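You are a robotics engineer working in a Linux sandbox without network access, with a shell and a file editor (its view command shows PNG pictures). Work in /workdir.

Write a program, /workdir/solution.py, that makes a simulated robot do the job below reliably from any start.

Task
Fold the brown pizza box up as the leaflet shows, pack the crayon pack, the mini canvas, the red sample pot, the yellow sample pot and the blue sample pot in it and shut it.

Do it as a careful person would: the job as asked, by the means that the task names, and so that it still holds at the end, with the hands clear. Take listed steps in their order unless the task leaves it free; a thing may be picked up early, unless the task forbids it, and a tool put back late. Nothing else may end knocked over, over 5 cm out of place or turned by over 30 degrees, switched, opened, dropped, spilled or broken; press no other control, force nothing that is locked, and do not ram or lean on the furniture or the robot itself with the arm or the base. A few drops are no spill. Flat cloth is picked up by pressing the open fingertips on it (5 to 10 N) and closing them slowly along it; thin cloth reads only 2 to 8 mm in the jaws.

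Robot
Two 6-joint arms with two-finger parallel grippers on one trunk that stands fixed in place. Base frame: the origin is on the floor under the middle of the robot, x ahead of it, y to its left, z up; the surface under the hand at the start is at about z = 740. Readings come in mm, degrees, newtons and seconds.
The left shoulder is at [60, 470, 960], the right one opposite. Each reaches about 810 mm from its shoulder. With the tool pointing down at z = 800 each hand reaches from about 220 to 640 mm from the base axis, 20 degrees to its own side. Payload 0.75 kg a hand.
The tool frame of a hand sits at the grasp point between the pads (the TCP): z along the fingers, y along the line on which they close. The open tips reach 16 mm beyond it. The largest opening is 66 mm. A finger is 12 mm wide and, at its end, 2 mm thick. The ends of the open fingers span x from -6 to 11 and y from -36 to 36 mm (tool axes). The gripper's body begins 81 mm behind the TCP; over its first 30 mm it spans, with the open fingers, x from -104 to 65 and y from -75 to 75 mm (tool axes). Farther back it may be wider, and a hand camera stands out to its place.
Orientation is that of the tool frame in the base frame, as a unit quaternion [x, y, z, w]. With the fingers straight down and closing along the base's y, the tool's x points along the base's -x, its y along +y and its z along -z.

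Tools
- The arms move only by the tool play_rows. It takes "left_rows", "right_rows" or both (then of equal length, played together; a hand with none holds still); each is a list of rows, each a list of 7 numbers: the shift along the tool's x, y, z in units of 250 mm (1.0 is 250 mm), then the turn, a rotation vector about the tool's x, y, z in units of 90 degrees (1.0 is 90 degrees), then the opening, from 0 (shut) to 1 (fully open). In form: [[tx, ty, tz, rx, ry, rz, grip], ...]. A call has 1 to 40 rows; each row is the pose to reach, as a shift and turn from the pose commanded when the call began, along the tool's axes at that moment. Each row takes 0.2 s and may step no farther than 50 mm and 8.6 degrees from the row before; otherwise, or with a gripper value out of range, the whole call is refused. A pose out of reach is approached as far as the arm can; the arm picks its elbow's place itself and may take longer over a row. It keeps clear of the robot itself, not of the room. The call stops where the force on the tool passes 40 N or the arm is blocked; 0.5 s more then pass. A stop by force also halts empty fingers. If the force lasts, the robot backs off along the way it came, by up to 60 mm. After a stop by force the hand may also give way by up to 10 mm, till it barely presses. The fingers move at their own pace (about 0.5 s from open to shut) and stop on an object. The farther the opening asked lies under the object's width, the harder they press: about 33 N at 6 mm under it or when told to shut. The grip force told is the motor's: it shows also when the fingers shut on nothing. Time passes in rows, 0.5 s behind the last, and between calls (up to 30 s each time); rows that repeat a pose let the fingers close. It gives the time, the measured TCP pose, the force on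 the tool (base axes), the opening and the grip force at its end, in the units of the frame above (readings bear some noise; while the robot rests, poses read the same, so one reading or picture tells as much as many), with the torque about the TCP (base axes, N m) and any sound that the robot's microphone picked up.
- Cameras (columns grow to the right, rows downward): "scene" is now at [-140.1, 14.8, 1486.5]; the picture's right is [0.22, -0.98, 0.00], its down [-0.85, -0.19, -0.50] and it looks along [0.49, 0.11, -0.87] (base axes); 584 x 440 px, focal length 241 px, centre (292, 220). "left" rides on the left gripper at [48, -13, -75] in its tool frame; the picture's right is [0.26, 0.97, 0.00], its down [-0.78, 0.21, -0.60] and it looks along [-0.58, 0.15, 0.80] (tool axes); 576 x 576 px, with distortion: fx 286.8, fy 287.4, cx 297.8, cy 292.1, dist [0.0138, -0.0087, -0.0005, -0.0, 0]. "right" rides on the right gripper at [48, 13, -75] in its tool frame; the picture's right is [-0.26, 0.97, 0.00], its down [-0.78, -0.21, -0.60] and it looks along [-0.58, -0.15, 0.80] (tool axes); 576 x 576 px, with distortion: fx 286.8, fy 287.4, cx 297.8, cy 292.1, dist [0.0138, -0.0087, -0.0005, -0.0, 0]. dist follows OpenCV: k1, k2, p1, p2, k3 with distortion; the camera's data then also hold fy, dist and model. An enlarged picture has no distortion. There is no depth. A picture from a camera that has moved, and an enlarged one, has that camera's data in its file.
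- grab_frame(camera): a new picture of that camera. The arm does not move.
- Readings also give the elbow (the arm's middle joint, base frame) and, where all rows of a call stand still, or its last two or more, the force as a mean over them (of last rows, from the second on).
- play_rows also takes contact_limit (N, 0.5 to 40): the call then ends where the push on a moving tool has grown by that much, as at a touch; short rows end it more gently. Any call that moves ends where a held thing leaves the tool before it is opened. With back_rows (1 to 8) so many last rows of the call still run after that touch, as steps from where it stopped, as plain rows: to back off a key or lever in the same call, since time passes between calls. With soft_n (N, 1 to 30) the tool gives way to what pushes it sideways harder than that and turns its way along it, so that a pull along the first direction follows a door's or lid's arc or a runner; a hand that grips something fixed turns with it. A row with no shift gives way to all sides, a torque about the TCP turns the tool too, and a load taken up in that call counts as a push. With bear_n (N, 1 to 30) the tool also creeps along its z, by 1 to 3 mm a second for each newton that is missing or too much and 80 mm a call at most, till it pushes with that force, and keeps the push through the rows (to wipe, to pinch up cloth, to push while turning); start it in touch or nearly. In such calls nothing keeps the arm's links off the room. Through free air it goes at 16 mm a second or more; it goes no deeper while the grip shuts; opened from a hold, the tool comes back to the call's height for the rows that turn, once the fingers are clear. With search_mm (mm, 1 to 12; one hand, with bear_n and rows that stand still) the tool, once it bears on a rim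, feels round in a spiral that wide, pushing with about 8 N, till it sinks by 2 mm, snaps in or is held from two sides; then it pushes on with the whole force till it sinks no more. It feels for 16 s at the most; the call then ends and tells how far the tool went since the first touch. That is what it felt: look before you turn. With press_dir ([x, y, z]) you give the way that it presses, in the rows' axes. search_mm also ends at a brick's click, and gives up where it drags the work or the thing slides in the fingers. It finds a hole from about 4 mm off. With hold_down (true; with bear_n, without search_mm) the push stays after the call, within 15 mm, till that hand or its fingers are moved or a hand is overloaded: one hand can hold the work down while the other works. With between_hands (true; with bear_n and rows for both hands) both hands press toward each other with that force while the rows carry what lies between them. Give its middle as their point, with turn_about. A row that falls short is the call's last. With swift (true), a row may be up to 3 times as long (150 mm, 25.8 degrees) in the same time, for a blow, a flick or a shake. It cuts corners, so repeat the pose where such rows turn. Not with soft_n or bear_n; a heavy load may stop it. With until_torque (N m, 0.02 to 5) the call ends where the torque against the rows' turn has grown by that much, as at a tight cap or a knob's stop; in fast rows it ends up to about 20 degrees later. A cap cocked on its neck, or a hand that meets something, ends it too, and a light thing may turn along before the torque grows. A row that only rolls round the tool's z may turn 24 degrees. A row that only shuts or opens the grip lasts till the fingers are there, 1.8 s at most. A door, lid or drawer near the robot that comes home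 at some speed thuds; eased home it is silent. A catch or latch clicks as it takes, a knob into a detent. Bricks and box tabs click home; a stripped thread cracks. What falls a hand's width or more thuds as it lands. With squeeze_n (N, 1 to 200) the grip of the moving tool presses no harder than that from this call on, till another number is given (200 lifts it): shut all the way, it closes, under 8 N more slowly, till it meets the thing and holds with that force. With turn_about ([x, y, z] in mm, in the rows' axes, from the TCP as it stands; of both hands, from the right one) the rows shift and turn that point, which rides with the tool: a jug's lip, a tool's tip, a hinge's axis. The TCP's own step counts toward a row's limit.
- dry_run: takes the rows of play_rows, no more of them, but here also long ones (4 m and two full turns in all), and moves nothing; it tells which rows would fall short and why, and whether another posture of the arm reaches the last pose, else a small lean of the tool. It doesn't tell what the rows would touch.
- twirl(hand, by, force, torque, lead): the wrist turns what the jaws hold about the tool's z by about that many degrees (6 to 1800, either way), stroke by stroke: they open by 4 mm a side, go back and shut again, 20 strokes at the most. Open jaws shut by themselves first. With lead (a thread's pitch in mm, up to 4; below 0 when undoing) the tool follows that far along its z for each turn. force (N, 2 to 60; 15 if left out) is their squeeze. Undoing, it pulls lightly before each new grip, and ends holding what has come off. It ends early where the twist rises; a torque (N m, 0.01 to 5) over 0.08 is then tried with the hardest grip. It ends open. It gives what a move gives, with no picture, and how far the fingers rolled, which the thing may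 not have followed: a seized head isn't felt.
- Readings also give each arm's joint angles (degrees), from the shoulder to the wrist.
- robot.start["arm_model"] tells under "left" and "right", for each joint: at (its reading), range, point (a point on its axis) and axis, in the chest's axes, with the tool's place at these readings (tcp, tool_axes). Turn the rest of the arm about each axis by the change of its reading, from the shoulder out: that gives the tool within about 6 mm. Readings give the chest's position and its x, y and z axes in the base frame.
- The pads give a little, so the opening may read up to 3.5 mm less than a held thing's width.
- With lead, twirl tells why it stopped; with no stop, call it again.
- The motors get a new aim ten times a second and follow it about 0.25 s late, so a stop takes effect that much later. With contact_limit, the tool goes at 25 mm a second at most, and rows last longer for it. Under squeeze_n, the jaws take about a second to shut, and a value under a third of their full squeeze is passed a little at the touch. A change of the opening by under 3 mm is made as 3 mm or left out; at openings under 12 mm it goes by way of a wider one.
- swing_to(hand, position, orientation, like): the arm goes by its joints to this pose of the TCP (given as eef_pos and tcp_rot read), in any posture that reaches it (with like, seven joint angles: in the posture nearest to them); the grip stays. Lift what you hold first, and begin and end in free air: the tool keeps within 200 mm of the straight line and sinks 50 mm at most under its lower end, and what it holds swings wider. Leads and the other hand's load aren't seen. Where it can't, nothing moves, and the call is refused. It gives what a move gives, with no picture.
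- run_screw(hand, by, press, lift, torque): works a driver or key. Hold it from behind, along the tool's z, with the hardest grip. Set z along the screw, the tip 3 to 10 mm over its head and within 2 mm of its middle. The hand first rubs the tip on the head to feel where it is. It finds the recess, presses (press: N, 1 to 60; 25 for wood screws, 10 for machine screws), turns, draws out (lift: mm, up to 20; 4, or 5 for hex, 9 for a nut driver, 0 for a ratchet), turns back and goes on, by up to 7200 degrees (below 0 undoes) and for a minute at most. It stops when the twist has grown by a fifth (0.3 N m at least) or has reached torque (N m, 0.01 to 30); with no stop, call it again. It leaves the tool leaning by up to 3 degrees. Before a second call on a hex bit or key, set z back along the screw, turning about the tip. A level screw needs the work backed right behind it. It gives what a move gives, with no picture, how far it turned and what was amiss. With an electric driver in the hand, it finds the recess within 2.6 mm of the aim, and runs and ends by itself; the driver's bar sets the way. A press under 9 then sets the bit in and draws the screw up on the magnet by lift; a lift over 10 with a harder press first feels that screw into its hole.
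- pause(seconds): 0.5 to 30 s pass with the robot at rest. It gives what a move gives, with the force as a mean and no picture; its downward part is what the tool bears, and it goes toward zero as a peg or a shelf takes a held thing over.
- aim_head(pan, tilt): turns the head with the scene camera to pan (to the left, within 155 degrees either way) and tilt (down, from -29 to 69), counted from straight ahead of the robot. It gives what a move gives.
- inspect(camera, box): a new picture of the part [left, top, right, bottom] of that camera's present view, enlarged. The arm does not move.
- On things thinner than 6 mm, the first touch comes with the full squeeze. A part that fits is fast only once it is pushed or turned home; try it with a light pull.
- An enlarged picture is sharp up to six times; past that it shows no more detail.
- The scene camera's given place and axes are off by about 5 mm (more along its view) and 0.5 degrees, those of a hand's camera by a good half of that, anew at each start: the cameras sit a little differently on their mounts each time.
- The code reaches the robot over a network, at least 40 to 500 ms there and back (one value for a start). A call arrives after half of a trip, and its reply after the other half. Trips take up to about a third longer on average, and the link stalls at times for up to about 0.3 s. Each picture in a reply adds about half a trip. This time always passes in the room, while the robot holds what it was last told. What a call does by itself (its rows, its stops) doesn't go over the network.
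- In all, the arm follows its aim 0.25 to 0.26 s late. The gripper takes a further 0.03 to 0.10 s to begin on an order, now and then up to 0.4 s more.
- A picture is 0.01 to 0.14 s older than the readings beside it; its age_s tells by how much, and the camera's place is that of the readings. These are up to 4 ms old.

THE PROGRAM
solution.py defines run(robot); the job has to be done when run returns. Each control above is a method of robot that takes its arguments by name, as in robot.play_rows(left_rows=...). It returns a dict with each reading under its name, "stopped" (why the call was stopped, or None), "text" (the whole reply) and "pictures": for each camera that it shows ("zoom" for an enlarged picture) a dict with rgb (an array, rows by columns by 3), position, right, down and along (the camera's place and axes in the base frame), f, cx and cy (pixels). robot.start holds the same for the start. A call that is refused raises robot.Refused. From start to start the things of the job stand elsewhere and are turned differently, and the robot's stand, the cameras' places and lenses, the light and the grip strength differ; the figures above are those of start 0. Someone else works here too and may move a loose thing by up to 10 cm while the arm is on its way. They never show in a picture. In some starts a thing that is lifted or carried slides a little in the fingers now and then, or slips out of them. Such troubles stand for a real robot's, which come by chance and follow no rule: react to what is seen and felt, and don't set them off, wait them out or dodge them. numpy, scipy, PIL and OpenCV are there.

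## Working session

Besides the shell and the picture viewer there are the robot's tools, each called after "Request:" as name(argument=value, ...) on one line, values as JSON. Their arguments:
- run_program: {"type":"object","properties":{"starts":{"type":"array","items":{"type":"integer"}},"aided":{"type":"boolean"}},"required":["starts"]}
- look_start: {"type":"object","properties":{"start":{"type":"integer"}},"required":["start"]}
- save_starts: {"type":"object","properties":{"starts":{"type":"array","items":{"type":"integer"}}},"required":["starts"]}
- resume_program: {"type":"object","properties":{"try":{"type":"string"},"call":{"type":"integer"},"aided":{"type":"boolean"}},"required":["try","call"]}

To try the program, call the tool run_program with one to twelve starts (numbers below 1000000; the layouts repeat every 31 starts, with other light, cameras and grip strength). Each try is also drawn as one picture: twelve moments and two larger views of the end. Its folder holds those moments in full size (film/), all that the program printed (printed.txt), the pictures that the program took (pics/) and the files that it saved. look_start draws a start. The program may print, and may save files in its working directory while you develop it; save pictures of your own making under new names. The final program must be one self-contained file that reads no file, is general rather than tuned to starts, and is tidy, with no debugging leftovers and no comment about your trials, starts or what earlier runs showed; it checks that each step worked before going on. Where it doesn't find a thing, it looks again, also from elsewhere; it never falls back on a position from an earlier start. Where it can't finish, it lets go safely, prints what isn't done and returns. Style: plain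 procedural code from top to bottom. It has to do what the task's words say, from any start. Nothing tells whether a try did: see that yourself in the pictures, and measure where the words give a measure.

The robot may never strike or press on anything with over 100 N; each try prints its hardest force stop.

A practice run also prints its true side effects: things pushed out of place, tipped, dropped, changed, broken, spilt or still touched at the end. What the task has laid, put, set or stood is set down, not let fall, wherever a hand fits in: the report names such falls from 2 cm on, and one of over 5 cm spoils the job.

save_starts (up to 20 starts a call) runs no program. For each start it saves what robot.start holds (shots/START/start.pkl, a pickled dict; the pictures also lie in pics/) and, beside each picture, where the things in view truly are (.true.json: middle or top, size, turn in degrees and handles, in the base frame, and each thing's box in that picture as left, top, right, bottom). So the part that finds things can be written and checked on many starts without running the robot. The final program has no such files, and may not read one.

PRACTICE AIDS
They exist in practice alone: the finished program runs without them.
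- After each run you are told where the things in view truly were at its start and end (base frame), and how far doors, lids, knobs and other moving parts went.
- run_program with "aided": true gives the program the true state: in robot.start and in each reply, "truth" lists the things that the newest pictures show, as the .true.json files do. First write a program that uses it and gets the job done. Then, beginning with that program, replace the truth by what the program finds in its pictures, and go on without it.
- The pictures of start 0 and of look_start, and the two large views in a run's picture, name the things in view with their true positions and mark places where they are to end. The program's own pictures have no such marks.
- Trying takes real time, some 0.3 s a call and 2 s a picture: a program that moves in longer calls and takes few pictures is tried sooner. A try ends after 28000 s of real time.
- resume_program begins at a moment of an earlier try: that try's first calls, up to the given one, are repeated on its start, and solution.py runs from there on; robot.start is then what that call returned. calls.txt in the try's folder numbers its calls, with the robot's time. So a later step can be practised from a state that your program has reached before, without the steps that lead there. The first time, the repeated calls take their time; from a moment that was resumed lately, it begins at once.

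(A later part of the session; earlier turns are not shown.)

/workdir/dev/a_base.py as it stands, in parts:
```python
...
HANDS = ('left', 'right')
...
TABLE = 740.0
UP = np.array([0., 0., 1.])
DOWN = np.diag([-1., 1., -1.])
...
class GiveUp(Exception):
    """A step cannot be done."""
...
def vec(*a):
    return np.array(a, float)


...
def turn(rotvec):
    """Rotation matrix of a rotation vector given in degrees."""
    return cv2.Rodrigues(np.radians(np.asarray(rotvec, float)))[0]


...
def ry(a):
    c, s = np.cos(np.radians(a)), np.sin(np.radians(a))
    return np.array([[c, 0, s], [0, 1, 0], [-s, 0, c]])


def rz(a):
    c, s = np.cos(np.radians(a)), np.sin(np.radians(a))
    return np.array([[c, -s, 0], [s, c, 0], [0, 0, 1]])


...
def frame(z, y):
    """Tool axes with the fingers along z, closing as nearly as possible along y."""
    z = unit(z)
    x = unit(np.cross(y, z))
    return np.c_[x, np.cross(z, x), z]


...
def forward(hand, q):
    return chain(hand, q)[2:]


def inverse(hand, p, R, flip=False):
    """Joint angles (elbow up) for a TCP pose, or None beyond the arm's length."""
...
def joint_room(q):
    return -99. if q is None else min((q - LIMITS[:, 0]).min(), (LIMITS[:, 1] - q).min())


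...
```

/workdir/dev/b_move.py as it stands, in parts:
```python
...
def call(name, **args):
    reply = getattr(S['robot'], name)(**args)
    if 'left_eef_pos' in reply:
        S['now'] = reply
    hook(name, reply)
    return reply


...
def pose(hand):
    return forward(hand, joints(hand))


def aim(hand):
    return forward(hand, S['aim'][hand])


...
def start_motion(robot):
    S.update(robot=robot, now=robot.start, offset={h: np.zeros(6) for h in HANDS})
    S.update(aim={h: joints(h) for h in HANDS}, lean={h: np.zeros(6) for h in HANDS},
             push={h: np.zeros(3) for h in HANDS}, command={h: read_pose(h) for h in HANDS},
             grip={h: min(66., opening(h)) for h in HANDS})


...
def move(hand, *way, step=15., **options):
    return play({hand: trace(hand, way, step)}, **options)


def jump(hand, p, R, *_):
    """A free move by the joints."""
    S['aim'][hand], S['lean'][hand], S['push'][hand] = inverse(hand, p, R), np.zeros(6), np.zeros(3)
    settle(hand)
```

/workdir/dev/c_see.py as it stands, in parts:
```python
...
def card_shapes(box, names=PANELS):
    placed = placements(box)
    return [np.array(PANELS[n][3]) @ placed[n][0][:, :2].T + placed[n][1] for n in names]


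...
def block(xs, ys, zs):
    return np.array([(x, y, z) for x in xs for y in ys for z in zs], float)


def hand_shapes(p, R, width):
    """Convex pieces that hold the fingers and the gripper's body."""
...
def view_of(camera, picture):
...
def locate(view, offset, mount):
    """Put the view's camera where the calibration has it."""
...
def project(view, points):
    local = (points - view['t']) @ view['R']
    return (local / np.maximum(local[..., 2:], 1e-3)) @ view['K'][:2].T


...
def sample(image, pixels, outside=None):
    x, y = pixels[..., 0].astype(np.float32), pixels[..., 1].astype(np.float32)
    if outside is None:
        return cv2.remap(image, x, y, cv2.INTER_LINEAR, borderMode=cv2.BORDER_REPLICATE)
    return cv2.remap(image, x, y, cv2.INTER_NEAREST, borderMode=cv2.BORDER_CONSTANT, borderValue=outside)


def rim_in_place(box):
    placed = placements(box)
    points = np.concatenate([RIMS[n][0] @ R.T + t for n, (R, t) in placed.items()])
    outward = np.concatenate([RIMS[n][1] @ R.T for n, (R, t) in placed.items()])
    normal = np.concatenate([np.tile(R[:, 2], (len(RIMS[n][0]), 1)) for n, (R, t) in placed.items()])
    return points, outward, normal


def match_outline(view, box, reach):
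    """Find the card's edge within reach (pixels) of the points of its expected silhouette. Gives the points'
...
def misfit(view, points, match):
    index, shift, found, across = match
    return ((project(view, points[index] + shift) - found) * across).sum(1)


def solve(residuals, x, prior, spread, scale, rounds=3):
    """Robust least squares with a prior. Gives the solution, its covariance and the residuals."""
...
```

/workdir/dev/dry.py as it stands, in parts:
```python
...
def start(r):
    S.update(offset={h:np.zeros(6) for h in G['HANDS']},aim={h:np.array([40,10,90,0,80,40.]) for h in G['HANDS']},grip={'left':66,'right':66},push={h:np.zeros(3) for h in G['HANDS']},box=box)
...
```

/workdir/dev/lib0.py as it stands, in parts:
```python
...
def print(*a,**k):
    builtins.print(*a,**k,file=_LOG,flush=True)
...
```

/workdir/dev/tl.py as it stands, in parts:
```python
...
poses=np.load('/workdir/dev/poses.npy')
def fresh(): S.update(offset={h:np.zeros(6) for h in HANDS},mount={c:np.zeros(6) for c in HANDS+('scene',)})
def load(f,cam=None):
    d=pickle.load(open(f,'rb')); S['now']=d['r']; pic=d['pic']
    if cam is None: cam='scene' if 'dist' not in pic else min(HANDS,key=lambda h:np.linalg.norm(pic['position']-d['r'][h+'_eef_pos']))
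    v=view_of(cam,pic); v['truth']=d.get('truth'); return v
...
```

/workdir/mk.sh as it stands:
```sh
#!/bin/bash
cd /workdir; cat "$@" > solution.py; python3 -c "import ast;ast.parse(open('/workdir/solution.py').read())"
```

View /workdir/pics/a.png

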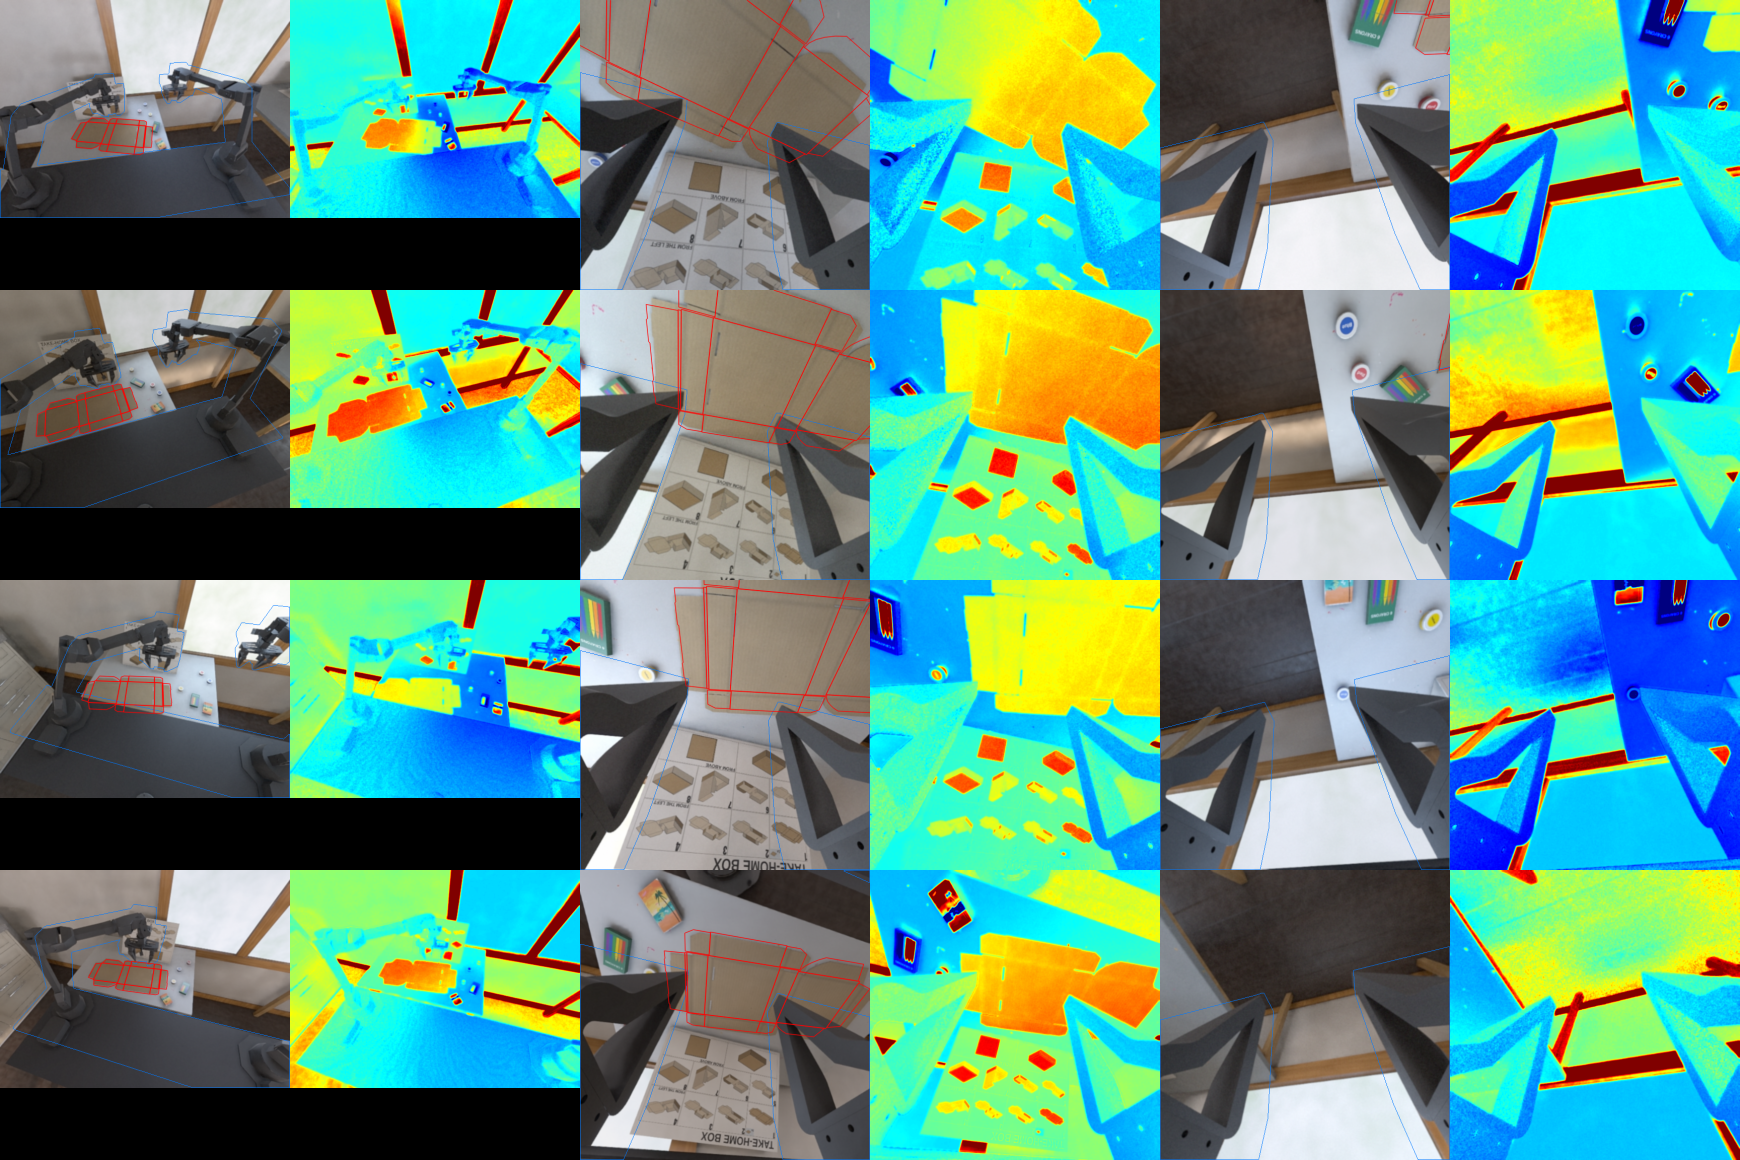

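```bash
cd /workdir; cat >> dev/c_see.py <<'E'
GRID = 4.
GRID_X, GRID_Y = np.arange(-150, 1100, GRID), np.arange(-650, 1100, GRID)
POSE = ('x', 'y', 'yaw')


def from_above(view, image, xs, ys, z=TABLE):
    """The picture laid out on a level plane, and where that plane is seen."""
    points = np.stack(np.meshgrid(xs, ys, [z], indexing='ij'), -1)[:, :, 0]
    pixels = project(view, points)
    return sample(image, pixels), sample(view['hidden'], pixels, 1) == 0


def slopes(image):
    return np.dstack(np.gradient(image)).astype(np.float32)


def search_card(view, box, turns, within=2000., blur=1.5):
    """The box moved and turned to where its silhouette fits the brown edges best."""
    brown, seen = from_above(view, view['brown'], GRID_X, GRID_Y)
    edges = slopes(cv2.GaussianBlur(brown, (0, 0), 0.8))
    strength = np.linalg.norm(edges, axis=2, keepdims=True)
    edges *= np.minimum(strength, 0.025) / (strength + 1e-6) * cv2.erode(seen.astype(np.uint8), np.ones((5, 5), np.uint8))[..., None]
    best = -1, box
    for extra in turns:
        turned = dict(box, yaw=box['yaw'] + extra)
        shadows = [view['t'][:2] + (s - view['t'])[:, :2] * (TABLE - view['t'][2]) / (s - view['t'])[:, 2:] for s in card_shapes(turned)]
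        low = np.concatenate(shadows).min(0) - 20
        mask = np.zeros(((np.concatenate(shadows).max(0) + 20 - low) / GRID).astype(int), np.uint8)
        for shadow in shadows:
            cv2.fillPoly(mask, [np.round((shadow - low)[:, ::-1] / GRID * 8).astype(np.int32)], 1, shift=3)
        score = cv2.matchTemplate(edges, slopes(cv2.GaussianBlur(mask.astype(np.float32), (0, 0), blur)), cv2.TM_CCORR)
        dx, dy = GRID_X[:score.shape[0]] - low[0], GRID_Y[:score.shape[1]] - low[1]
        score *= np.hypot(dx[:, None], dy) < within
        i, j = np.unravel_index(score.argmax(), score.shape)
        if score[i, j] > best[0]:
            best = score[i, j], dict(turned, x=box['x'] + dx[i], y=box['y'] + dy[j])
    return best[1]


def match_freely(view, box, reaches):
    """Match the outline while the camera may be anywhere near its place. Gives the match, or None if it is poor."""
    R, t = view['R'], view['t']
    points = rim_in_place(box)[0]
    middle = vec(box['x'], box['y'], TABLE)

    def residuals(x):
        view['R'], view['t'] = turn(x[:3]) @ R, middle + turn(x[:3]) @ (t - middle) + x[3:]
        return misfit(view, points, match)
    x = np.zeros(6)
    for reach in reaches:
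        match = match_outline(view, box, reach)
        if len(match[0]) < 30:
            break
        x, _, r = solve(residuals, x, 0 * x, vec(3, 3, 3, 15, 15, 15), max(0.5, reach / 4))
    view['R'], view['t'] = R, t
    if len(match[0]) < 30 or (abs(r) < 0.8).sum() < max(50, 0.55 * view['expected']):
        return None
    return [part[abs(r) < 1] for part in match]


def grab(camera):
    return view_of(camera, call('grab_frame', camera=camera)['pictures'][camera])


def enlarge(points, margin=25.):
    """An enlarged picture from the scene camera that shows these points."""
    whole = S['whole']
    locate(whole, S['offset'], S['mount'])
    pixels = project(whole, (np.asarray(points)[:, None] + block((-margin, margin), (-margin, margin), (0,))).reshape(-1, 3))
    size = vec(*whole['light'].shape[::-1])
    span = size * np.clip((np.ptp(pixels, axis=0) / size).max(), 1 / 6, 1)
    low = np.clip((pixels.min(0) + pixels.max(0) - span) / 2, 0, size - span)
    reply = call('inspect', camera='scene', box=[int(round(a)) for a in (*low, *(low + span))])
    return view_of('scene', reply['pictures']['zoom'])
E
cat > dev/d_cal.py <<'E'
# ---------------------------------------------------------------- finding the blank, calibration

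PARK = {'left': (vec(290, 560, 990), DOWN), 'right': (vec(290, -450, 990), DOWN)}


def at_box(u, v, z=0.):
    box = S['box']
    return rz(box['yaw']) @ vec(u, v, z) + [box['x'], box['y'], TABLE]


def along_box(u, v, z=0.):
    return rz(S['box']['yaw']) @ vec(u, v, z)


def park(hand):
    jump(hand, *PARK[hand], 66)


def find_blank():
    """Find the flat blank with the scene camera. Gives an enlarged view of it."""
    for attempt in range(3):
        S['whole'] = grab('scene')
        S['box'] = search_card(S['whole'], dict(x=400., y=100., yaw=0.), range(-180, 180, 4))
        view = enlarge(np.concatenate(card_shapes(S['box'])))
        S['box'] = search_card(view, S['box'], range(-4, 5), 25, 0.8)
        view['match'] = match_freely(view, S['box'], (10, 6, 3, 3))
        if view['match']:
            return view
        call('aim_head', pan=15 * (attempt - 0.5) * 2, tilt=52)
    raise GiveUp('the flat box is not to be seen')


def viewpoints(hand):
    """Poses, as unlike each other as may be, from which the hand's camera sees much of the blank."""
    random = np.random.default_rng(0)
    rim = rim_in_place(S['box'])[0]
    foot = max(490, rim[:, 0].max() + 10)
    found = []
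    for _ in range(3000):
        p = vec(random.uniform(280, 480), S['box']['y'] + random.uniform(-350, 300), TABLE + random.uniform(130, 260))
        target = at_box(random.uniform(-60, 60), random.uniform(-80, 200))
        R = frame(target - p, rz(random.uniform(0, 360)) @ vec(1, 0, 0)) @ ry(15)
        q = inverse(hand, p, R)
        if joint_room(q) < 10 or q[4] < 15 or abs(q[3]) > 60 or abs(q[5]) > 125 or R[2, 2] > -0.6:
            continue
        body = np.concatenate(hand_shapes(p, R, 66))
        if body[:, 0].min() > 200 and body[:, 2].min() > TABLE + 95 and (body[:, 0] - 0.55 * (body[:, 2] - TABLE)).max() < foot - 25:
            found.append(q)
        if len(found) == 80:
            break
    chosen = found[:1]
    while len(chosen) < min(12, len(found)):
        chosen.append(max(found, key=lambda q: min(np.linalg.norm((q - c) * [2, 2, 2, 1, 1, 0.6]) for c in chosen)))
    return sorted(chosen[:7], key=lambda q: q[5]) + chosen[7:]


def match_from_hand(view):
    """Match the blank in a picture from a hand whose pose may be far off."""
    box = S['box']
    seen = search_card(view, box, range(-10, 11, 2), 70, 2.5)
    swing = rz(box['yaw'] - seen['yaw'])
    view['R'], view['t'] = swing @ view['R'], swing @ (view['t'] - [seen['x'], seen['y'], 0]) + [box['x'], box['y'], 0]
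    view['match'] = match_freely(view, box, (20, 14, 9, 6, 3, 3))
    return view['match']


def adjust(views):
    """Fit the blank's place, the cameras' mounts and the joints' offsets to all views at once."""
    cameras = ('scene',) + HANDS

    def unpack(x):
        return dict(zip(POSE, x)), dict(zip(HANDS, x[3:15].reshape(2, 6))), dict(zip(cameras, x[15:].reshape(3, 6)))

    def residuals(x):
        box, offset, mount = unpack(x)
        points = rim_in_place(box)[0]
        for view in views:
            locate(view, offset, mount)
        return np.concatenate([misfit(view, points, view['match']) * (3 if view['camera'] == 'scene' else 1) for view in views])
    x = np.concatenate([[S['box'][k] for k in POSE]] + [S['offset'][h] for h in HANDS] + [S['mount'][c] for c in cameras])
    prior = np.r_[x[:3], np.zeros(30)]
    spread = np.r_[50, 50, 10, [2.] * 12, [0.4] * 3, [5.] * 3, ([0.25] * 3 + [3.] * 3) * 2]
    for scale in (30, 5, 2, 1.5):
        x, _, r = solve(residuals, x, prior, spread, scale, 2)
    before = S['offset']
    S['box'], S['offset'], S['mount'] = unpack(x)
    for h in HANDS:
        S['aim'][h] = S['aim'][h] + S['offset'][h] - before[h]
    return np.median(abs(r))


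def calibrate():
    """Learn where the hands and cameras truly are from pictures of the flat blank."""
    for attempt in range(3):
        views = [find_blank()]
        for hand in HANDS:
            good = 0
            for q in viewpoints(hand):
                jump(hand, *forward(hand, q))
                view = grab(hand)
                ok = match_from_hand(view)
                log('view', hand, q, view['expected'], ok and len(ok[0]))
                if ok:
                    views.append(view)
                    good += 1
                    if good in (1, 3):
                        adjust(views)
                if good == 7:
                    break
            park(hand)
            if good < 4:
                break
        else:
            last = enlarge(np.concatenate(card_shapes(S['box'])))
            error = adjust(views)
            locate(last, S['offset'], S['mount'])
            match = match_outline(last, S['box'], 4)
            still = (abs(misfit(last, rim_in_place(S['box'])[0], match)) < 1).sum() / max(1, last['expected'])
            log('calibrated', error, still, S['box'], S['offset'], S['mount'])
            if error < 1.2 and still > 0.7:
                return
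    raise GiveUp('the cameras do not agree on where the box lies')
E
python3 - <<'E'
s=open('/workdir/dev/b_move.py').read()
s=s.replace("S.update(robot=robot, now=robot.start, offset={h: np.zeros(6) for h in HANDS})","S.update(robot=robot, now=robot.start, offset={h: np.zeros(6) for h in HANDS},\n             mount={c: np.zeros(6) for c in HANDS + ('scene',)})")
open('/workdir/dev/b_move.py','w').write(s)
E
cat > dev/dbg2.py <<'E'
import pickle, builtins, zlib
np.set_printoptions(precision=2, suppress=True, linewidth=220)
_LOG = []
def log(*a):
    if not _LOG: _LOG.append(open('log.txt', 'a'))
    builtins.print(f"#{S.get('calls',0)} {S['now']['time_s']:.0f}s", *[({k: np.round(v, 2) if not isinstance(v, float) else round(float(v), 1) for k, v in x.items()} if isinstance(x, dict) else round(float(x), 2) if isinstance(x, float) else x) for x in a], file=_LOG[0], flush=True)
def hook(name, r):
    S['calls'] = S.get('calls', 0) + 1
    if r.get('truth'):
        S['truth'] = {t['name'].replace('brown pizza box', 'box'): t for t in r['truth']}
        S.setdefault('all', {}).update(S['truth'])
    if r.get('stopped'): log('  STOP', r['stopped'][:150])
    for l in r.get('text', '').split('\n'):
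        if any(w in l for w in ('sound', 'heard', 'out of reach', 'click', 'thud', 'kept', 'short')): log('  >>', l[:200])
    for c, pic in (r.get('pictures') or {}).items():
        if name: pickle.dump(dict(pic=pic, r={k: v for k, v in r.items() if k not in ('pictures', 'truth')}, truth=S.get('truth'), all=S.get('all'),
                         S={k: S.get(k) for k in ('offset', 'mount', 'box', 'table', 'leaflet', 'items')}), open(f"v{S['calls']:04d}_{c}.pkl", 'wb'))
def st(h, tag=''):
    p, R = pose(h); a, A = aim(h); r = S['now']
    log(tag, h[0], 'p', p.round(1), 'err', (p - a).round(1), 'tipz', round(p[2] + 16 * R[2, 2] - TABLE, 1), 'F', np.array(r[h + '_ft_force']), 'g', r[h + '_grip_width'], r[h + '_grasp_force'])
E
cat > dev/e30.py <<'E'
def run(robot):
    start_motion(robot); hook('',robot.start); t0=time.time(); c0=time.process_time()
    for h in HANDS: park(h)
    calibrate()
    log('true',S['all']['box']['centre'],S['all']['box']['yaw'],time.time()-t0,time.process_time()-c0)
    enlarge(block((230,720),(-400,100),(TABLE,)),0); enlarge(block((230,760),(-400,800),(TABLE,)),0); enlarge(block((480,700),(-150,500),(TABLE,)),0)
    for h,c in(('left',at_box(60,200)),('right',vec(400,-60,TABLE))):
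        if h=='right': break
        R=DOWN; jump(h,c+80*UP,R); move(h,(c+25*UP,R,0),step=10)
        for f in(0,3,6,10): move(h,(c+17*UP,R,0,-f*UP),step=4); st(h,f)
        move(h,(c+80*UP,R,66))
E
./mk.sh dev/a_base.py dev/b_move.py dev/c_see.py dev/d_cal.py dev/dbg2.py dev/e30.py
cat > dev/v7.py <<'E'
exec(open('dev/tl.py').read()); exec(open('dev/d_cal.py').read())
for s in range(31):
    fresh(); d=pickle.load(open(f'shots/{s}/start.pkl','rb')); S['now']=d; v=view_of('scene',d['pictures']['scene']); t=time.time()
    b=search_card(v,dict(x=400.,y=100.,yaw=0.),range(-180,180,4)); t=time.time()-t
    S['box']=dict(zip(POSE,poses[s])); t1=time.time(); n=[len(viewpoints(h)) for h in HANDS]; t1=time.time()-t1; out=[]
    for h in HANDS:
        w=view_of(h,d['pictures'][h]); m=match_from_hand(w); out.append((w['expected'],m and len(m[0])))
    print(s,np.array([b[k] for k in POSE])-poses[s],round(t,2),n,round(t1,2),out)
E
python3 dev/v7.py
```

```text
0 [-3.73 -3.87 -0.04] 3.34 [12, 12] 0.31 [(200, 200), (25, None)]
1 [ -0.07 -10.04   0.44] 3.1 [12, 12] 0.24 [(175, 167), (43, None)]
2 [0.15 2.67 0.66] 3.41 [12, 12] 0.3 [(173, 168), (39, None)]
3 [-2.54  9.9  -1.33] 3.59 [12, 12] 0.23 [(176, 166), (45, None)]
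4 [15.78  6.97  1.48] 3.81 [12, 12] 0.26 [(141, 141), (31, None)]
5 [10.48 -3.99 -1.37] 3.55 [12, 12] 0.33 [(172, 158), (49, None)]
6 [-1.59  9.61 -0.45] 3.29 [12, 12] 0.25 [(156, 138), (50, 50)]
7 [-3.95  5.35 -2.16] 4.03 [12, 12] 0.43 [(259, 254), (45, None)]
8 [ 5.35 -1.45  2.45] 3.93 [12, 12] 0.39 [(261, 256), (45, None)]
9 [0.67 1.32 0.06] 3.64 [12, 12] 0.33 [(232, 231), (45, None)]
10 [-8.75  0.53 -1.75] 3.67 [12, 12] 0.24 [(123, 119), (35, None)]
11 [14.59 -0.26 -1.69] 3.55 [12, 12] 0.39 [(141, 134), (52, 52)]
12 [17.01 12.3   2.02] 3.56 [12, 12] 0.36 [(206, 204), (47, None)]
13 [-0.02 -0.24 -0.69] 3.61 [12, 12] 0.26 [(185, 184), (69, 69)]
14 [-6.28  5.98  0.35] 3.3 [12, 12] 0.29 [(178, 129), (34, None)]
15 [9.77 4.75 1.92] 3.23 [12, 12] 0.24 [(138, 137), (41, None)]
16 [ 3.49  2.34 -1.18] 3.71 [12, 12] 0.48 [(101, 100), (40, None)]
17 [ 7.46 -0.97 -0.84] 4.03 [12, 12] 0.33 [(268, 185), (38, None)]
18 [ 2.32 -0.96 -1.73] 3.83 [12, 12] 0.3 [(228, 227), (46, None)]
19 [ -1.85 -14.48   1.23] 3.78 [12, 12] 0.41 [(238, 235), (33, None)]
20 [-0.85 -2.12  1.07] 3.86 [12, 12] 0.25 [(150, 147), (20, None)]
21 [-19.52   2.25   0.77] 3.59 [12, 12] 0.46 [(137, 130), (22, None)]
22 [ 2.63  8.31 -1.88] 3.33 [12, 12] 0.39 [(255, 254), (0, None)]
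23 [-5.55  4.53 -0.03] 3.88 [12, 12] 0.31 [(229, 208), (23, None)]
24 [-9.64 -4.13  2.21] 3.77 [12, 12] 0.49 [(107, 107), (36, None)]
25 [ 6.15 10.5  -0.99] 4.31 [12, 12] 0.49 [(229, 224), (34, None)]
26 [ 3.89  8.38 -2.03] 4.16 [12, 12] 0.42 [(163, 162), (38, None)]
27 [4.2  4.97 1.73] 4.03 [12, 12] 0.42 [(256, 256), (29, None)]
28 [ 6.6   9.74 -0.66] 4.19 [12, 12] 0.6 [(234, 216), (46, None)]
29 [-1.65 20.03 -2.33] 4.07 [12, 12] 0.35 [(171, 169), (45, None)]
30 [-2.71  2.7  -1.24] 3.96 [12, 12] 0.41 [(139, 138), (40, None)]
```

Request:
run_program(starts=[1,16,26,28], aided=true)

```text
start 1: the program ran to its end; ended at 68 s after 45 calls; force stops 0; side effects: none; picture: runs/070_start1/film.png
truly, at the start (base frame, mm): brown pizza box middle [380.0, 59.0, 741.0], turned -8.0 degrees; crayon pack middle [418.0, -220.0, 748.0], turned -6.0 degrees; brown pizza box inside top [380.0, 60.0, 742.0], turned -8.0 degrees; mini canvas middle [317.0, -277.0, 748.0], turned -21.0 degrees; red sample pot middle [566.0, -125.0, 749.0], turned -114.0 degrees; yellow sample pot middle [537.0, -236.0, 749.0], turned -144.0 degrees; blue sample pot middle [608.0, -263.0, 749.0], turned -45.0 degrees; brown pizza box front wall middle [362.0, -61.0, 741.0], turned to -0.0 degrees (shut 90.0, open 0.0); brown pizza box left side middle [264.0, 76.0, 741.0], turned to -0.0 degrees (shut 90.0, open 0.0); brown pizza box wall top middle [358.0, -89.0, 741.0], turned to -0.0 degrees (shut 90.0, open 0.0); brown pizza box left front ear middle [246.0, -44.0, 741.0], turned to -0.0 degrees (shut 90.0, open 0.0); brown pizza box right side middle [495.0, 42.0, 741.0], turned to 0.0 degrees (shut 90.0, open 0.0); brown pizza box inner wall middle [354.0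, -116.0, 741.0], turned to -0.0 degrees (shut 90.0, open 0.0); brown pizza box back wall middle [397.0, 178.0, 741.0], turned to -0.0 degrees (shut 90.0, open 0.0); brown pizza box right front ear middle [477.0, -78.0, 741.0], turned to -0.0 degrees (shut 90.0, open 0.0); brown pizza box left back ear middle [282.0, 195.0, 741.0], turned to 0.0 degrees (shut 90.0, open 0.0)
truly, at the end (base frame, mm): brown pizza box middle [378.0, 55.0, 741.0], turned -9.0 degrees; crayon pack middle [418.0, -220.0, 748.0], turned -6.0 degrees; brown pizza box inside top [378.0, 56.0, 742.0], turned -9.0 degrees; mini canvas middle [317.0, -277.0, 748.0], turned -21.0 degrees; red sample pot middle [566.0, -125.0, 749.0], turned -114.0 degrees; yellow sample pot middle [537.0, -236.0, 749.0], turned -144.0 degrees; blue sample pot middle [608.0, -263.0, 749.0], turned -45.0 degrees; brown pizza box right lid wing middle [521.0, 278.0, 741.0], turned to 0.1 degrees (shut 90.0, open 0.0); brown pizza box lid middle [413.0, 290.0, 741.0], turned to 0.0 degrees (shut 90.0, open 0.0); brown pizza box right back ear middle [511.0, 156.0, 741.0], turned to 0.1 degrees (shut 90.0, open 0.0); brown pizza box back wall middle [396.0, 174.0, 741.0], turned to -0.0 degrees (shut 90.0, open 0.0); brown pizza box lid flap middle [430.0, 402.0, 741.0], turned to 0.1 degrees (shut 90.0, open 0.0); brown pizza box left lid wing middle [306.0, 310.0, 741.0], turned to 0.0 degrees (shut 90.0, open 0.0); brown pizza box left back ear middle [280.0, 191.0, 741.0], turned to 0.0 degrees (shut 90.0, open 0.0); brown pizza box right side middle [494.0, 38.0, 741.0], turned to 0.0 degrees (shut 90.0, open 0.0); brown pizza box left side middle [262.0, 72.0, 741.0], turned to 0.0 degrees (shut 90.0, open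 0.0)
truly, parts that move: brown pizza box front wall turns from 90 (shut) to 0 (open) degrees: -0 at the start, -0 to -0 on the way, -0 at the end; brown pizza box left side turns from 90 (shut) to 0 (open) degrees: -0 at the start, -0 to -0 on the way, 0 at the end; brown pizza box wall top turns from 90 (shut) to 0 (open) degrees: -0 at the start, -0 to -0 on the way, -0 at the end; brown pizza box left front ear turns from 90 (shut) to 0 (open) degrees: -0 at the start, -0 to -0 on the way, -0 at the end; brown pizza box right side turns from 90 (shut) to 0 (open) degrees: 0 at the start, 0 to 0 on the way, 0 at the end; brown pizza box inner wall turns from 90 (shut) to 0 (open) degrees: -0 at the start, -0 to -0 on the way, -0 at the end; brown pizza box back wall turns from 90 (shut) to 0 (open) degrees: -0 at the start, -0 to -0 on the way, -0 at the end; brown pizza box right front ear turns from 90 (shut) to 0 (open) degrees: -0 at the start, -0 to -0 on the way, -0 at the end

start 16: the program ran to its end; ended at 79 s after 45 calls; force stops 0; side effects: none; picture: runs/070_start16/film.png
truly, at the start (base frame, mm): brown pizza box middle [284.0, 23.0, 741.0], turned -3.0 degrees; crayon pack middle [385.0, -260.0, 748.0], turned 129.0 degrees; brown pizza box inside top [284.0, 24.0, 742.0], turned -3.0 degrees; mini canvas middle [271.0, -312.0, 748.0], turned 114.0 degrees; red sample pot middle [657.0, -239.0, 749.0], turned 88.0 degrees; yellow sample pot middle [476.0, -219.0, 749.0], turned -150.0 degrees; blue sample pot middle [556.0, -282.0, 749.0], turned 95.0 degrees; brown pizza box front wall middle [278.0, -98.0, 741.0], turned to -0.0 degrees (shut 90.0, open 0.0); brown pizza box right side middle [401.0, 17.0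, 741.0], turned to 0.0 degrees (shut 90.0, open 0.0); brown pizza box wall top middle [277.0, -126.0, 741.0], turned to -0.0 degrees (shut 90.0, open 0.0); brown pizza box left side middle [167.0, 28.0, 741.0], turned to 0.0 degrees (shut 90.0, open 0.0); brown pizza box right front ear middle [395.0, -104.0, 741.0], turned to -0.0 degrees (shut 90.0, open 0.0); brown pizza box inner wall middle [275.0, -154.0, 741.0], turned to -0.0 degrees (shut 90.0, open 0.0); brown pizza box back wall middle [290.0, 143.0, 741.0], turned to -0.0 degrees (shut 90.0, open 0.0); brown pizza box right back ear middle [406.0, 137.0, 741.0], turned to 0.0 degrees (shut 90.0, open 0.0); brown pizza box left back ear middle [173.0, 148.0, 741.0], turned to 0.0 degrees (shut 90.0, open 0.0)
truly, at the end (base frame, mm): brown pizza box middle [284.0, 27.0, 741.0], turned -3.0 degrees; crayon pack middle [385.0, -260.0, 748.0], turned 129.0 degrees; brown pizza box inside top [284.0, 28.0, 742.0], turned -3.0 degrees; mini canvas middle [271.0, -312.0, 748.0], turned 114.0 degrees; red sample pot middle [657.0, -239.0, 749.0], turned 88.0 degrees; yellow sample pot middle [476.0, -219.0, 749.0], turned -150.0 degrees; blue sample pot middle [556.0, -282.0, 749.0], turned 95.0 degrees; brown pizza box right lid wing middle [403.0, 263.0, 741.0], turned to 0.1 degrees (shut 90.0, open 0.0); brown pizza box lid middle [295.0, 264.0, 741.0], turned to 0.0 degrees (shut 90.0, open 0.0); brown pizza box right back ear middle [406.0, 141.0, 741.0], turned to 0.1 degrees (shut 90.0, open 0.0); brown pizza box back wall middle [290.0, 147.0, 741.0], turned to -0.0 degrees (shut 90.0, open 0.0); brown pizza box lid flap middle [300.0, 377.0, 741.0], turned to 0.0 degrees (shut 90.0, open 0.0); brown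 pizza box left lid wing middle [187.0, 273.0, 741.0], turned to 0.0 degrees (shut 90.0, open 0.0); brown pizza box left back ear middle [173.0, 152.0, 741.0], turned to 0.0 degrees (shut 90.0, open 0.0); brown pizza box right side middle [401.0, 21.0, 741.0], turned to 0.0 degrees (shut 90.0, open 0.0); brown pizza box left side middle [167.0, 32.0, 741.0], turned to 0.1 degrees (shut 90.0, open 0.0)
truly, parts that move: brown pizza box front wall turns from 90 (shut) to 0 (open) degrees: -0 at the start, -0 to -0 on the way, -0 at the end; brown pizza box right side turns from 90 (shut) to 0 (open) degrees: 0 at the start, 0 to 0 on the way, 0 at the end; brown pizza box wall top turns from 90 (shut) to 0 (open) degrees: -0 at the start, -0 to -0 on the way, -0 at the end; brown pizza box left side turns from 90 (shut) to 0 (open) degrees: 0 at the start, 0 to 0.1 on the way, 0.1 at the end; brown pizza box right front ear turns from 90 (shut) to 0 (open) degrees: -0 at the start, -0 to -0 on the way, -0 at the end; brown pizza box inner wall turns from 90 (shut) to 0 (open) degrees: -0 at the start, -0 to -0 on the way, -0 at the end; brown pizza box back wall turns from 90 (shut) to 0 (open) degrees: -0 at the start, -0 to -0 on the way, -0 at the end; brown pizza box right back ear turns from 90 (shut) to 0 (open) degrees: 0 at the start, 0 to 0.1 on the way, 0.1 at the end

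start 26: the program ran to its end; ended at 85 s after 49 calls; force stops 0; side effects: none; picture: runs/070_start26/film.png
truly, at the start (base frame, mm): brown pizza box middle [348.0, 162.0, 741.0], turned 38.0 degrees; crayon pack middle [413.0, -126.0, 748.0], turned 84.0 degrees; brown pizza box inside top [348.0, 163.0, 742.0], turned 38.0 degrees; mini canvas middle [274.0, -97.0, 748.0], turned -5.0 degrees; red sample pot middle [530.0, -178.0, 749.0], turned 47.0 degrees; yellow sample pot middle [598.0, -131.0, 749.0], turned 87.0 degrees; blue sample pot middle [302.0, -182.0, 749.0], turned -37.0 degrees; brown pizza box front wall middle [423.0, 67.0, 741.0], turned to -0.0 degrees (shut 90.0, open 0.0); brown pizza box left front ear middle [331.0, -5.0, 741.0], turned to -0.0 degrees (shut 90.0, open 0.0); brown pizza box wall top middle [440.0, 45.0, 741.0], turned to -0.0 degrees (shut 90.0, open 0.0); brown pizza box left side middle [256.0, 90.0, 741.0], turned to 0.0 degrees (shut 90.0, open 0.0); brown pizza box inner wall middle [458.0, 23.0, 741.0], turned to -0.0 degrees (shut 90.0, open 0.0); brown pizza box right front ear middle [515.0, 139.0, 741.0], turned to -0.0 degrees (shut 90.0, open 0.0); brown pizza box right side middle [441.0, 234.0, 741.0], turned to -0.0 degrees (shut 90.0, open 0.0); brown pizza box back wall middle [274.0, 257.0, 741.0], turned to -0.0 degrees (shut 90.0, open 0.0); box leaflet middle [655.0, 147.0, 873.0], turned -91.0 degrees
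truly, at the end (base frame, mm): brown pizza box middle [348.0, 156.0, 741.0], turned 38.0 degrees; crayon pack middle [413.0, -126.0, 748.0], turned 84.0 degrees; brown pizza box inside top [347.0, 157.0, 742.0], turned 38.0 degrees; mini canvas middle [274.0, -97.0, 748.0], turned -5.0 degrees; red sample pot middle [530.0, -178.0, 749.0], turned 47.0 degrees; yellow sample pot middle [598.0, -131.0, 749.0], turned 87.0 degrees; blue sample pot middle [302.0, -182.0, 749.0], turned -37.0 degrees; brown pizza box right lid wing middle [284.0, 413.0, 741.0], turned to 0.4 degrees (shut 90.0, open 0.0); brown pizza box lid middle [201.0, 343.0, 741.0], turned to 0.0 degrees (shut 90.0, open 0.0); brown pizza box right back ear middle [366.0, 323.0, 741.0], turned to 0.0 degrees (shut 90.0, open 0.0); brown pizza box back wall middle [273.0, 251.0, 741.0], turned to -0.0 degrees (shut 90.0, open 0.0); brown pizza box left lid wing middle [113.0, 279.0, 741.0], turned to -0.0 degrees (shut 90.0, open 0.0); brown pizza box left back ear middle [182.0, 178.0, 741.0], turned to -0.0 degrees (shut 90.0, open 0.0); brown pizza box right side middle [440.0, 229.0, 741.0], turned to 0.0 degrees (shut 90.0, open 0.0); brown pizza box left side middle [256.0, 84.0, 741.0], turned to -0.0 degrees (shut 90.0, open 0.0); brown pizza box right front ear middle [515.0, 133.0, 741.0], turned to 0.0 degrees (shut 90.0, open 0.0)
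truly, parts that move: brown pizza box front wall turns from 90 (shut) to 0 (open) degrees: -0 at the start, -0 to -0 on the way, 0 at the end; brown pizza box left front ear turns from 90 (shut) to 0 (open) degrees: -0 at the start, -0 to -0 on the way, -0 at the end; brown pizza box wall top turns from 90 (shut) to 0 (open) degrees: -0 at the start, -0 to -0 on the way, -0 at the end; brown pizza box left side turns from 90 (shut) to 0 (open) degrees: 0 at the start, 0 to 0 on the way, -0 at the end; brown pizza box inner wall turns from 90 (shut) to 0 (open) degrees: -0 at the start, -0 to -0 on the way, -0 at the end; brown pizza box right front ear turns from 90 (shut) to 0 (open) degrees: -0 at the start, -0 to -0 on the way, 0 at the end; brown pizza box right side turns from 90 (shut) to 0 (open) degrees: -0 at the start, -0 to -0 on the way, 0 at the end; brown pizza box back wall turns from 90 (shut) to 0 (open) degrees: -0 at the start, -0 to -0 on the way, -0 at the end

start 28: the program ran to its end; ended at 74 s after 45 calls; force stops 0; side effects: none; picture: runs/070_start28/film.png
truly, at the start (base frame, mm): brown pizza box middle [434.0, 345.0, 741.0], turned 17.0 degrees; crayon pack middle [485.0, 62.0, 748.0], turned -17.0 degrees; brown pizza box inside top [434.0, 346.0, 742.0], turned 17.0 degrees; mini canvas middle [357.0, 37.0, 748.0], turned -98.0 degrees; red sample pot middle [308.0, 128.0, 749.0], turned -136.0 degrees; yellow sample pot middle [637.0, 148.0, 749.0], turned 134.0 degrees; blue sample pot middle [445.0, -34.0, 749.0], turned -5.0 degrees; brown pizza box left side middle [322.0, 311.0, 741.0], turned to 0.0 degrees (shut 90.0, open 0.0); brown pizza box left back ear middle [288.0, 426.0, 741.0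], turned to 0.0 degrees (shut 90.0, open 0.0); brown pizza box left front ear middle [357.0, 195.0, 741.0], turned to -0.0 degrees (shut 90.0, open 0.0); brown pizza box inner wall middle [485.0, 175.0, 741.0], turned to -0.0 degrees (shut 90.0, open 0.0); brown pizza box back wall middle [399.0, 461.0, 741.0], turned to -0.0 degrees (shut 90.0, open 0.0); brown pizza box front wall middle [469.0, 229.0, 741.0], turned to -0.0 degrees (shut 90.0, open 0.0); brown pizza box wall top middle [477.0, 202.0, 741.0], turned to -0.0 degrees (shut 90.0, open 0.0); brown pizza box right side middle [546.0, 379.0, 741.0], turned to 0.0 degrees (shut 90.0, open 0.0); brown pizza box left lid wing middle [261.0, 545.0, 741.0], turned to 0.0 degrees (shut 90.0, open 0.0)
truly, at the end (base frame, mm): brown pizza box middle [433.0, 343.0, 741.0], turned 17.0 degrees; crayon pack middle [485.0, 62.0, 748.0], turned -17.0 degrees; brown pizza box inside top [433.0, 345.0, 742.0], turned 17.0 degrees; mini canvas middle [357.0, 37.0, 748.0], turned -98.0 degrees; red sample pot middle [308.0, 128.0, 749.0], turned -136.0 degrees; yellow sample pot middle [637.0, 148.0, 749.0], turned 134.0 degrees; blue sample pot middle [445.0, -34.0, 749.0], turned -5.0 degrees; brown pizza box right lid wing middle [468.0, 606.0, 741.0], turned to 0.1 degrees (shut 90.0, open 0.0); brown pizza box lid middle [365.0, 571.0, 741.0], turned to 0.0 degrees (shut 90.0, open 0.0); brown pizza box right back ear middle [511.0, 492.0, 741.0], turned to -0.0 degrees (shut 90.0, open 0.0); brown pizza box back wall middle [399.0, 459.0, 741.0], turned to -0.0 degrees (shut 90.0, open 0.0); brown pizza box lid flap middle [332.0, 679.0, 741.0], turned to 0.1 degrees (shut 90.0, open 0.0); brown pizza box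 left lid wing middle [260.0, 543.0, 741.0], turned to 0.0 degrees (shut 90.0, open 0.0); brown pizza box left back ear middle [287.0, 425.0, 741.0], turned to 0.0 degrees (shut 90.0, open 0.0); brown pizza box right side middle [546.0, 377.0, 741.0], turned to 0.0 degrees (shut 90.0, open 0.0); brown pizza box left side middle [321.0, 310.0, 741.0], turned to 0.0 degrees (shut 90.0, open 0.0)
truly, parts that move: brown pizza box left side turns from 90 (shut) to 0 (open) degrees: 0 at the start, 0 to 0 on the way, 0 at the end; brown pizza box left back ear turns from 90 (shut) to 0 (open) degrees: 0 at the start, 0 to 0 on the way, 0 at the end; brown pizza box left front ear turns from 90 (shut) to 0 (open) degrees: -0 at the start, -0 to -0 on the way, -0 at the end; brown pizza box inner wall turns from 90 (shut) to 0 (open) degrees: -0 at the start, -0 to -0 on the way, -0 at the end; brown pizza box back wall turns from 90 (shut) to 0 (open) degrees: -0 at the start, -0 to -0 on the way, -0 at the end; brown pizza box front wall turns from 90 (shut) to 0 (open) degrees: -0 at the start, -0 to -0 on the way, -0 at the end; brown pizza box wall top turns from 90 (shut) to 0 (open) degrees: -0 at the start, -0 to -0 on the way, -0 at the end; brown pizza box right side turns from 90 (shut) to 0 (open) degrees: 0 at the start, 0 to 0 on the way, 0 at the end
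```

```bash
cd /workdir; for d in $(ls -d runs/* | tail -4); do echo $d; grep -v view $d/log.txt | sed 's/array//g; s/  */ /g'| cut -c1-600; grep view $d/log.txt | awk '{printf "%s/%s ", $NF, $(NF-1)}'; echo; done
```

```text
runs/070_start1
#36 56s calibrated 0.34 0.89 {'x': 381.9, 'y': 64.0, 'yaw': -8.1} {'left': ([-0.75, 0.2 , 0. , -0.03, 0.54, 0.29]), 'right': ([ 2.17, -0.11, -0.13, -3.54, -2.44, -0.9 ])} {'scene': ([ 0.04, -0.73, -0.41, -0.45, 2.93, 4.21]), 'left': ([-0.45, 0. , -0.01, -0.91, 0.8 , 5.27]), 'right': ([-0.22, 0.06, 0.04, 5.19, 0.84, 4.22])}
#36 56s true [380.0, 59.0, 741.0] -8.0 65.39 18.57
#42 63s 0 l p [468.8 253.2 756.1] err [-0.7 -0.4 -0.9] tipz 0.1 F [0.8 0.2 1.1] g 0.0 26.0
#43 64s 3 l p [468.9 252.8 756.5] err [-0.5 -0.7 -0.5] tipz 0.5 F [-2.3 0.8 0.4] g 0.0 25.5
#44 65s 6 l p [468.4 253.4 756.5] err [-1. -0.2 -0.5] tipz 0.5 F [-2.4 0.8 1.4] g 0.0 25.7
#45 66s 10 l p [468.1 253.6 755.7] err [-1.3 -0. -1.3] tipz -0.3 F [-2.4 1.7 3.7] g 0.0 25.9
212/212 164/217 244/280 200/215 64/64 83/83 196/214 346/393 206/210 229/231 260/299 247/258 183/232 83/111 
runs/070_start16
#36 64s calibrated 0.36 0.98 {'x': 283.9, 'y': 21.9, 'yaw': -2.9} {'left': ([ 0.48, 0.02, -0.07, -0.41, -0.12, -1.48]), 'right': ([-0.66, -0.59, 0.13, 1.63, 0.97, -0.7 ])} {'scene': ([-0.1 , 0.03, -0.25, -0.78, 0.25, -0.78]), 'left': ([-0.08, -0.07, -0.03, 0.44, 0.52, 1.77]), 'right': ([-0.09, -0.12, -0.13, 3.51, 3.5 , 2.79])}
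#36 64s true [284.0, 23.0, 741.0] -3.0 68.59 18.84
#42 72s 0 l p [353.6 219.4 758.2] err [-0.4 0.8 1.2] tipz 2.2 F [-1. 1.1 -0.2] g 0.0 24.8
#43 74s 3 l p [353.8 219.5 758.2] err [-0.3 1. 1.2] tipz 2.2 F [-0.5 0.1 1.4] g 0.0 24.9
#44 75s 6 l p [353.5 218.7 758.2] err [-0.6 0.1 1.2] tipz 2.2 F [-0.9 0.9 1.2] g 0.0 24.3
#45 77s 10 l p [353.5 218.7 757.5] err [-0.6 0.1 0.5] tipz 1.5 F [1.5 0.6 5.2] g 0.0 24.6
180/235 176/244 222/229 208/234 145/184 197/221 169/178 211/345 243/285 179/187 148/179 132/138 152/226 163/229 
runs/070_start26
#40 70s calibrated 0.28 1.0 {'x': 348.0, 'y': 162.4, 'yaw': 38.2} {'left': ([ 0.26, -0.07, 0.14, -1.19, 0.28, -0.11]), 'right': ([-0.2 , 0.04, -0.33, 0.94, 0.64, -0.57])} {'scene': ([ 0.09, 0.41, -0.87, -1.24, 0.17, 0.44]), 'left': ([-0.04, 0.09, 0.1 , -4.59, -2.17, 6.4 ]), 'right': ([-0.24, 0.31, 0.19, 0.25, 3.6 , -3.59])}
#40 70s true [348.0, 162.0, 741.0] 38.0 74.53 19.98
#46 78s 0 l p [270.1 357. 757.5] err [-1.2 0.4 0.5] tipz 1.5 F [-2.3 2.1 7.6] g 0.0 20.5
#47 80s 3 l p [270.4 356.9 757.5] err [-0.9 0.3 0.5] tipz 1.5 F [-1. 1.1 7.8] g 0.0 20.3
#48 81s 6 l p [270.4 356.8 757.5] err [-0.9 0.2 0.5] tipz 1.5 F [-0.9 1.3 7.4] g 0.0 21.2
#49 83s 10 l p [270.4 356.8 757.5] err [-0.9 0.2 0.5] tipz 1.5 F [-3. 1. 7.3] g 0.0 20.4
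171/223 131/132 186/186 185/197 75/75 None/141 174/227 129/163 164/228 296/344 268/329 269/290 236/246 80/97 None/201 191/224 
runs/070_start28
#36 60s calibrated 0.33 0.94 {'x': 436.8, 'y': 346.8, 'yaw': 16.7} {'left': ([-0.33, 0.16, -0.22, -0.04, -0.27, -2.63]), 'right': ([-0.54, -0.41, 0.31, 2.52, -2.06, 1.49])} {'scene': ([-0.36, 0.25, 0.04, 7.29, 5. , -8.71]), 'left': ([-0.01, 0.1 , 0.13, -4.1 , -1.9 , 6.27]), 'right': ([-0.13, 0.04, 0.07, -1.87, -4.62, -2.37])}
#36 60s true [434.0, 345.0, 741.0] 17.0 66.21 18.78
#42 68s 0 l p [435.9 556.6 757.4] err [-1. 1. 0.4] tipz 1.4 F [-2.1 0.3 -0.9] g 0.0 18.1
#43 69s 3 l p [436.2 556.7 757.4] err [-0.6 1.1 0.4] tipz 1.4 F [2.2 0.8 0.4] g 0.0 18.7
#44 70s 6 l p [435.7 555.9 757.4] err [-1.2 0.3 0.4] tipz 1.4 F [-3.1 -0.4 0.6] g 0.0 18.2
#45 72s 10 l p [436.1 556. 757.4] err [-0.8 0.4 0.4] tipz 1.4 F [-1. 0.8 7. ] g 0.0 18.7
269/273 267/268 218/220 115/145 248/275 244/251 221/226 316/348 309/344 293/305 264/269 284/320 304/317 209/219 
```

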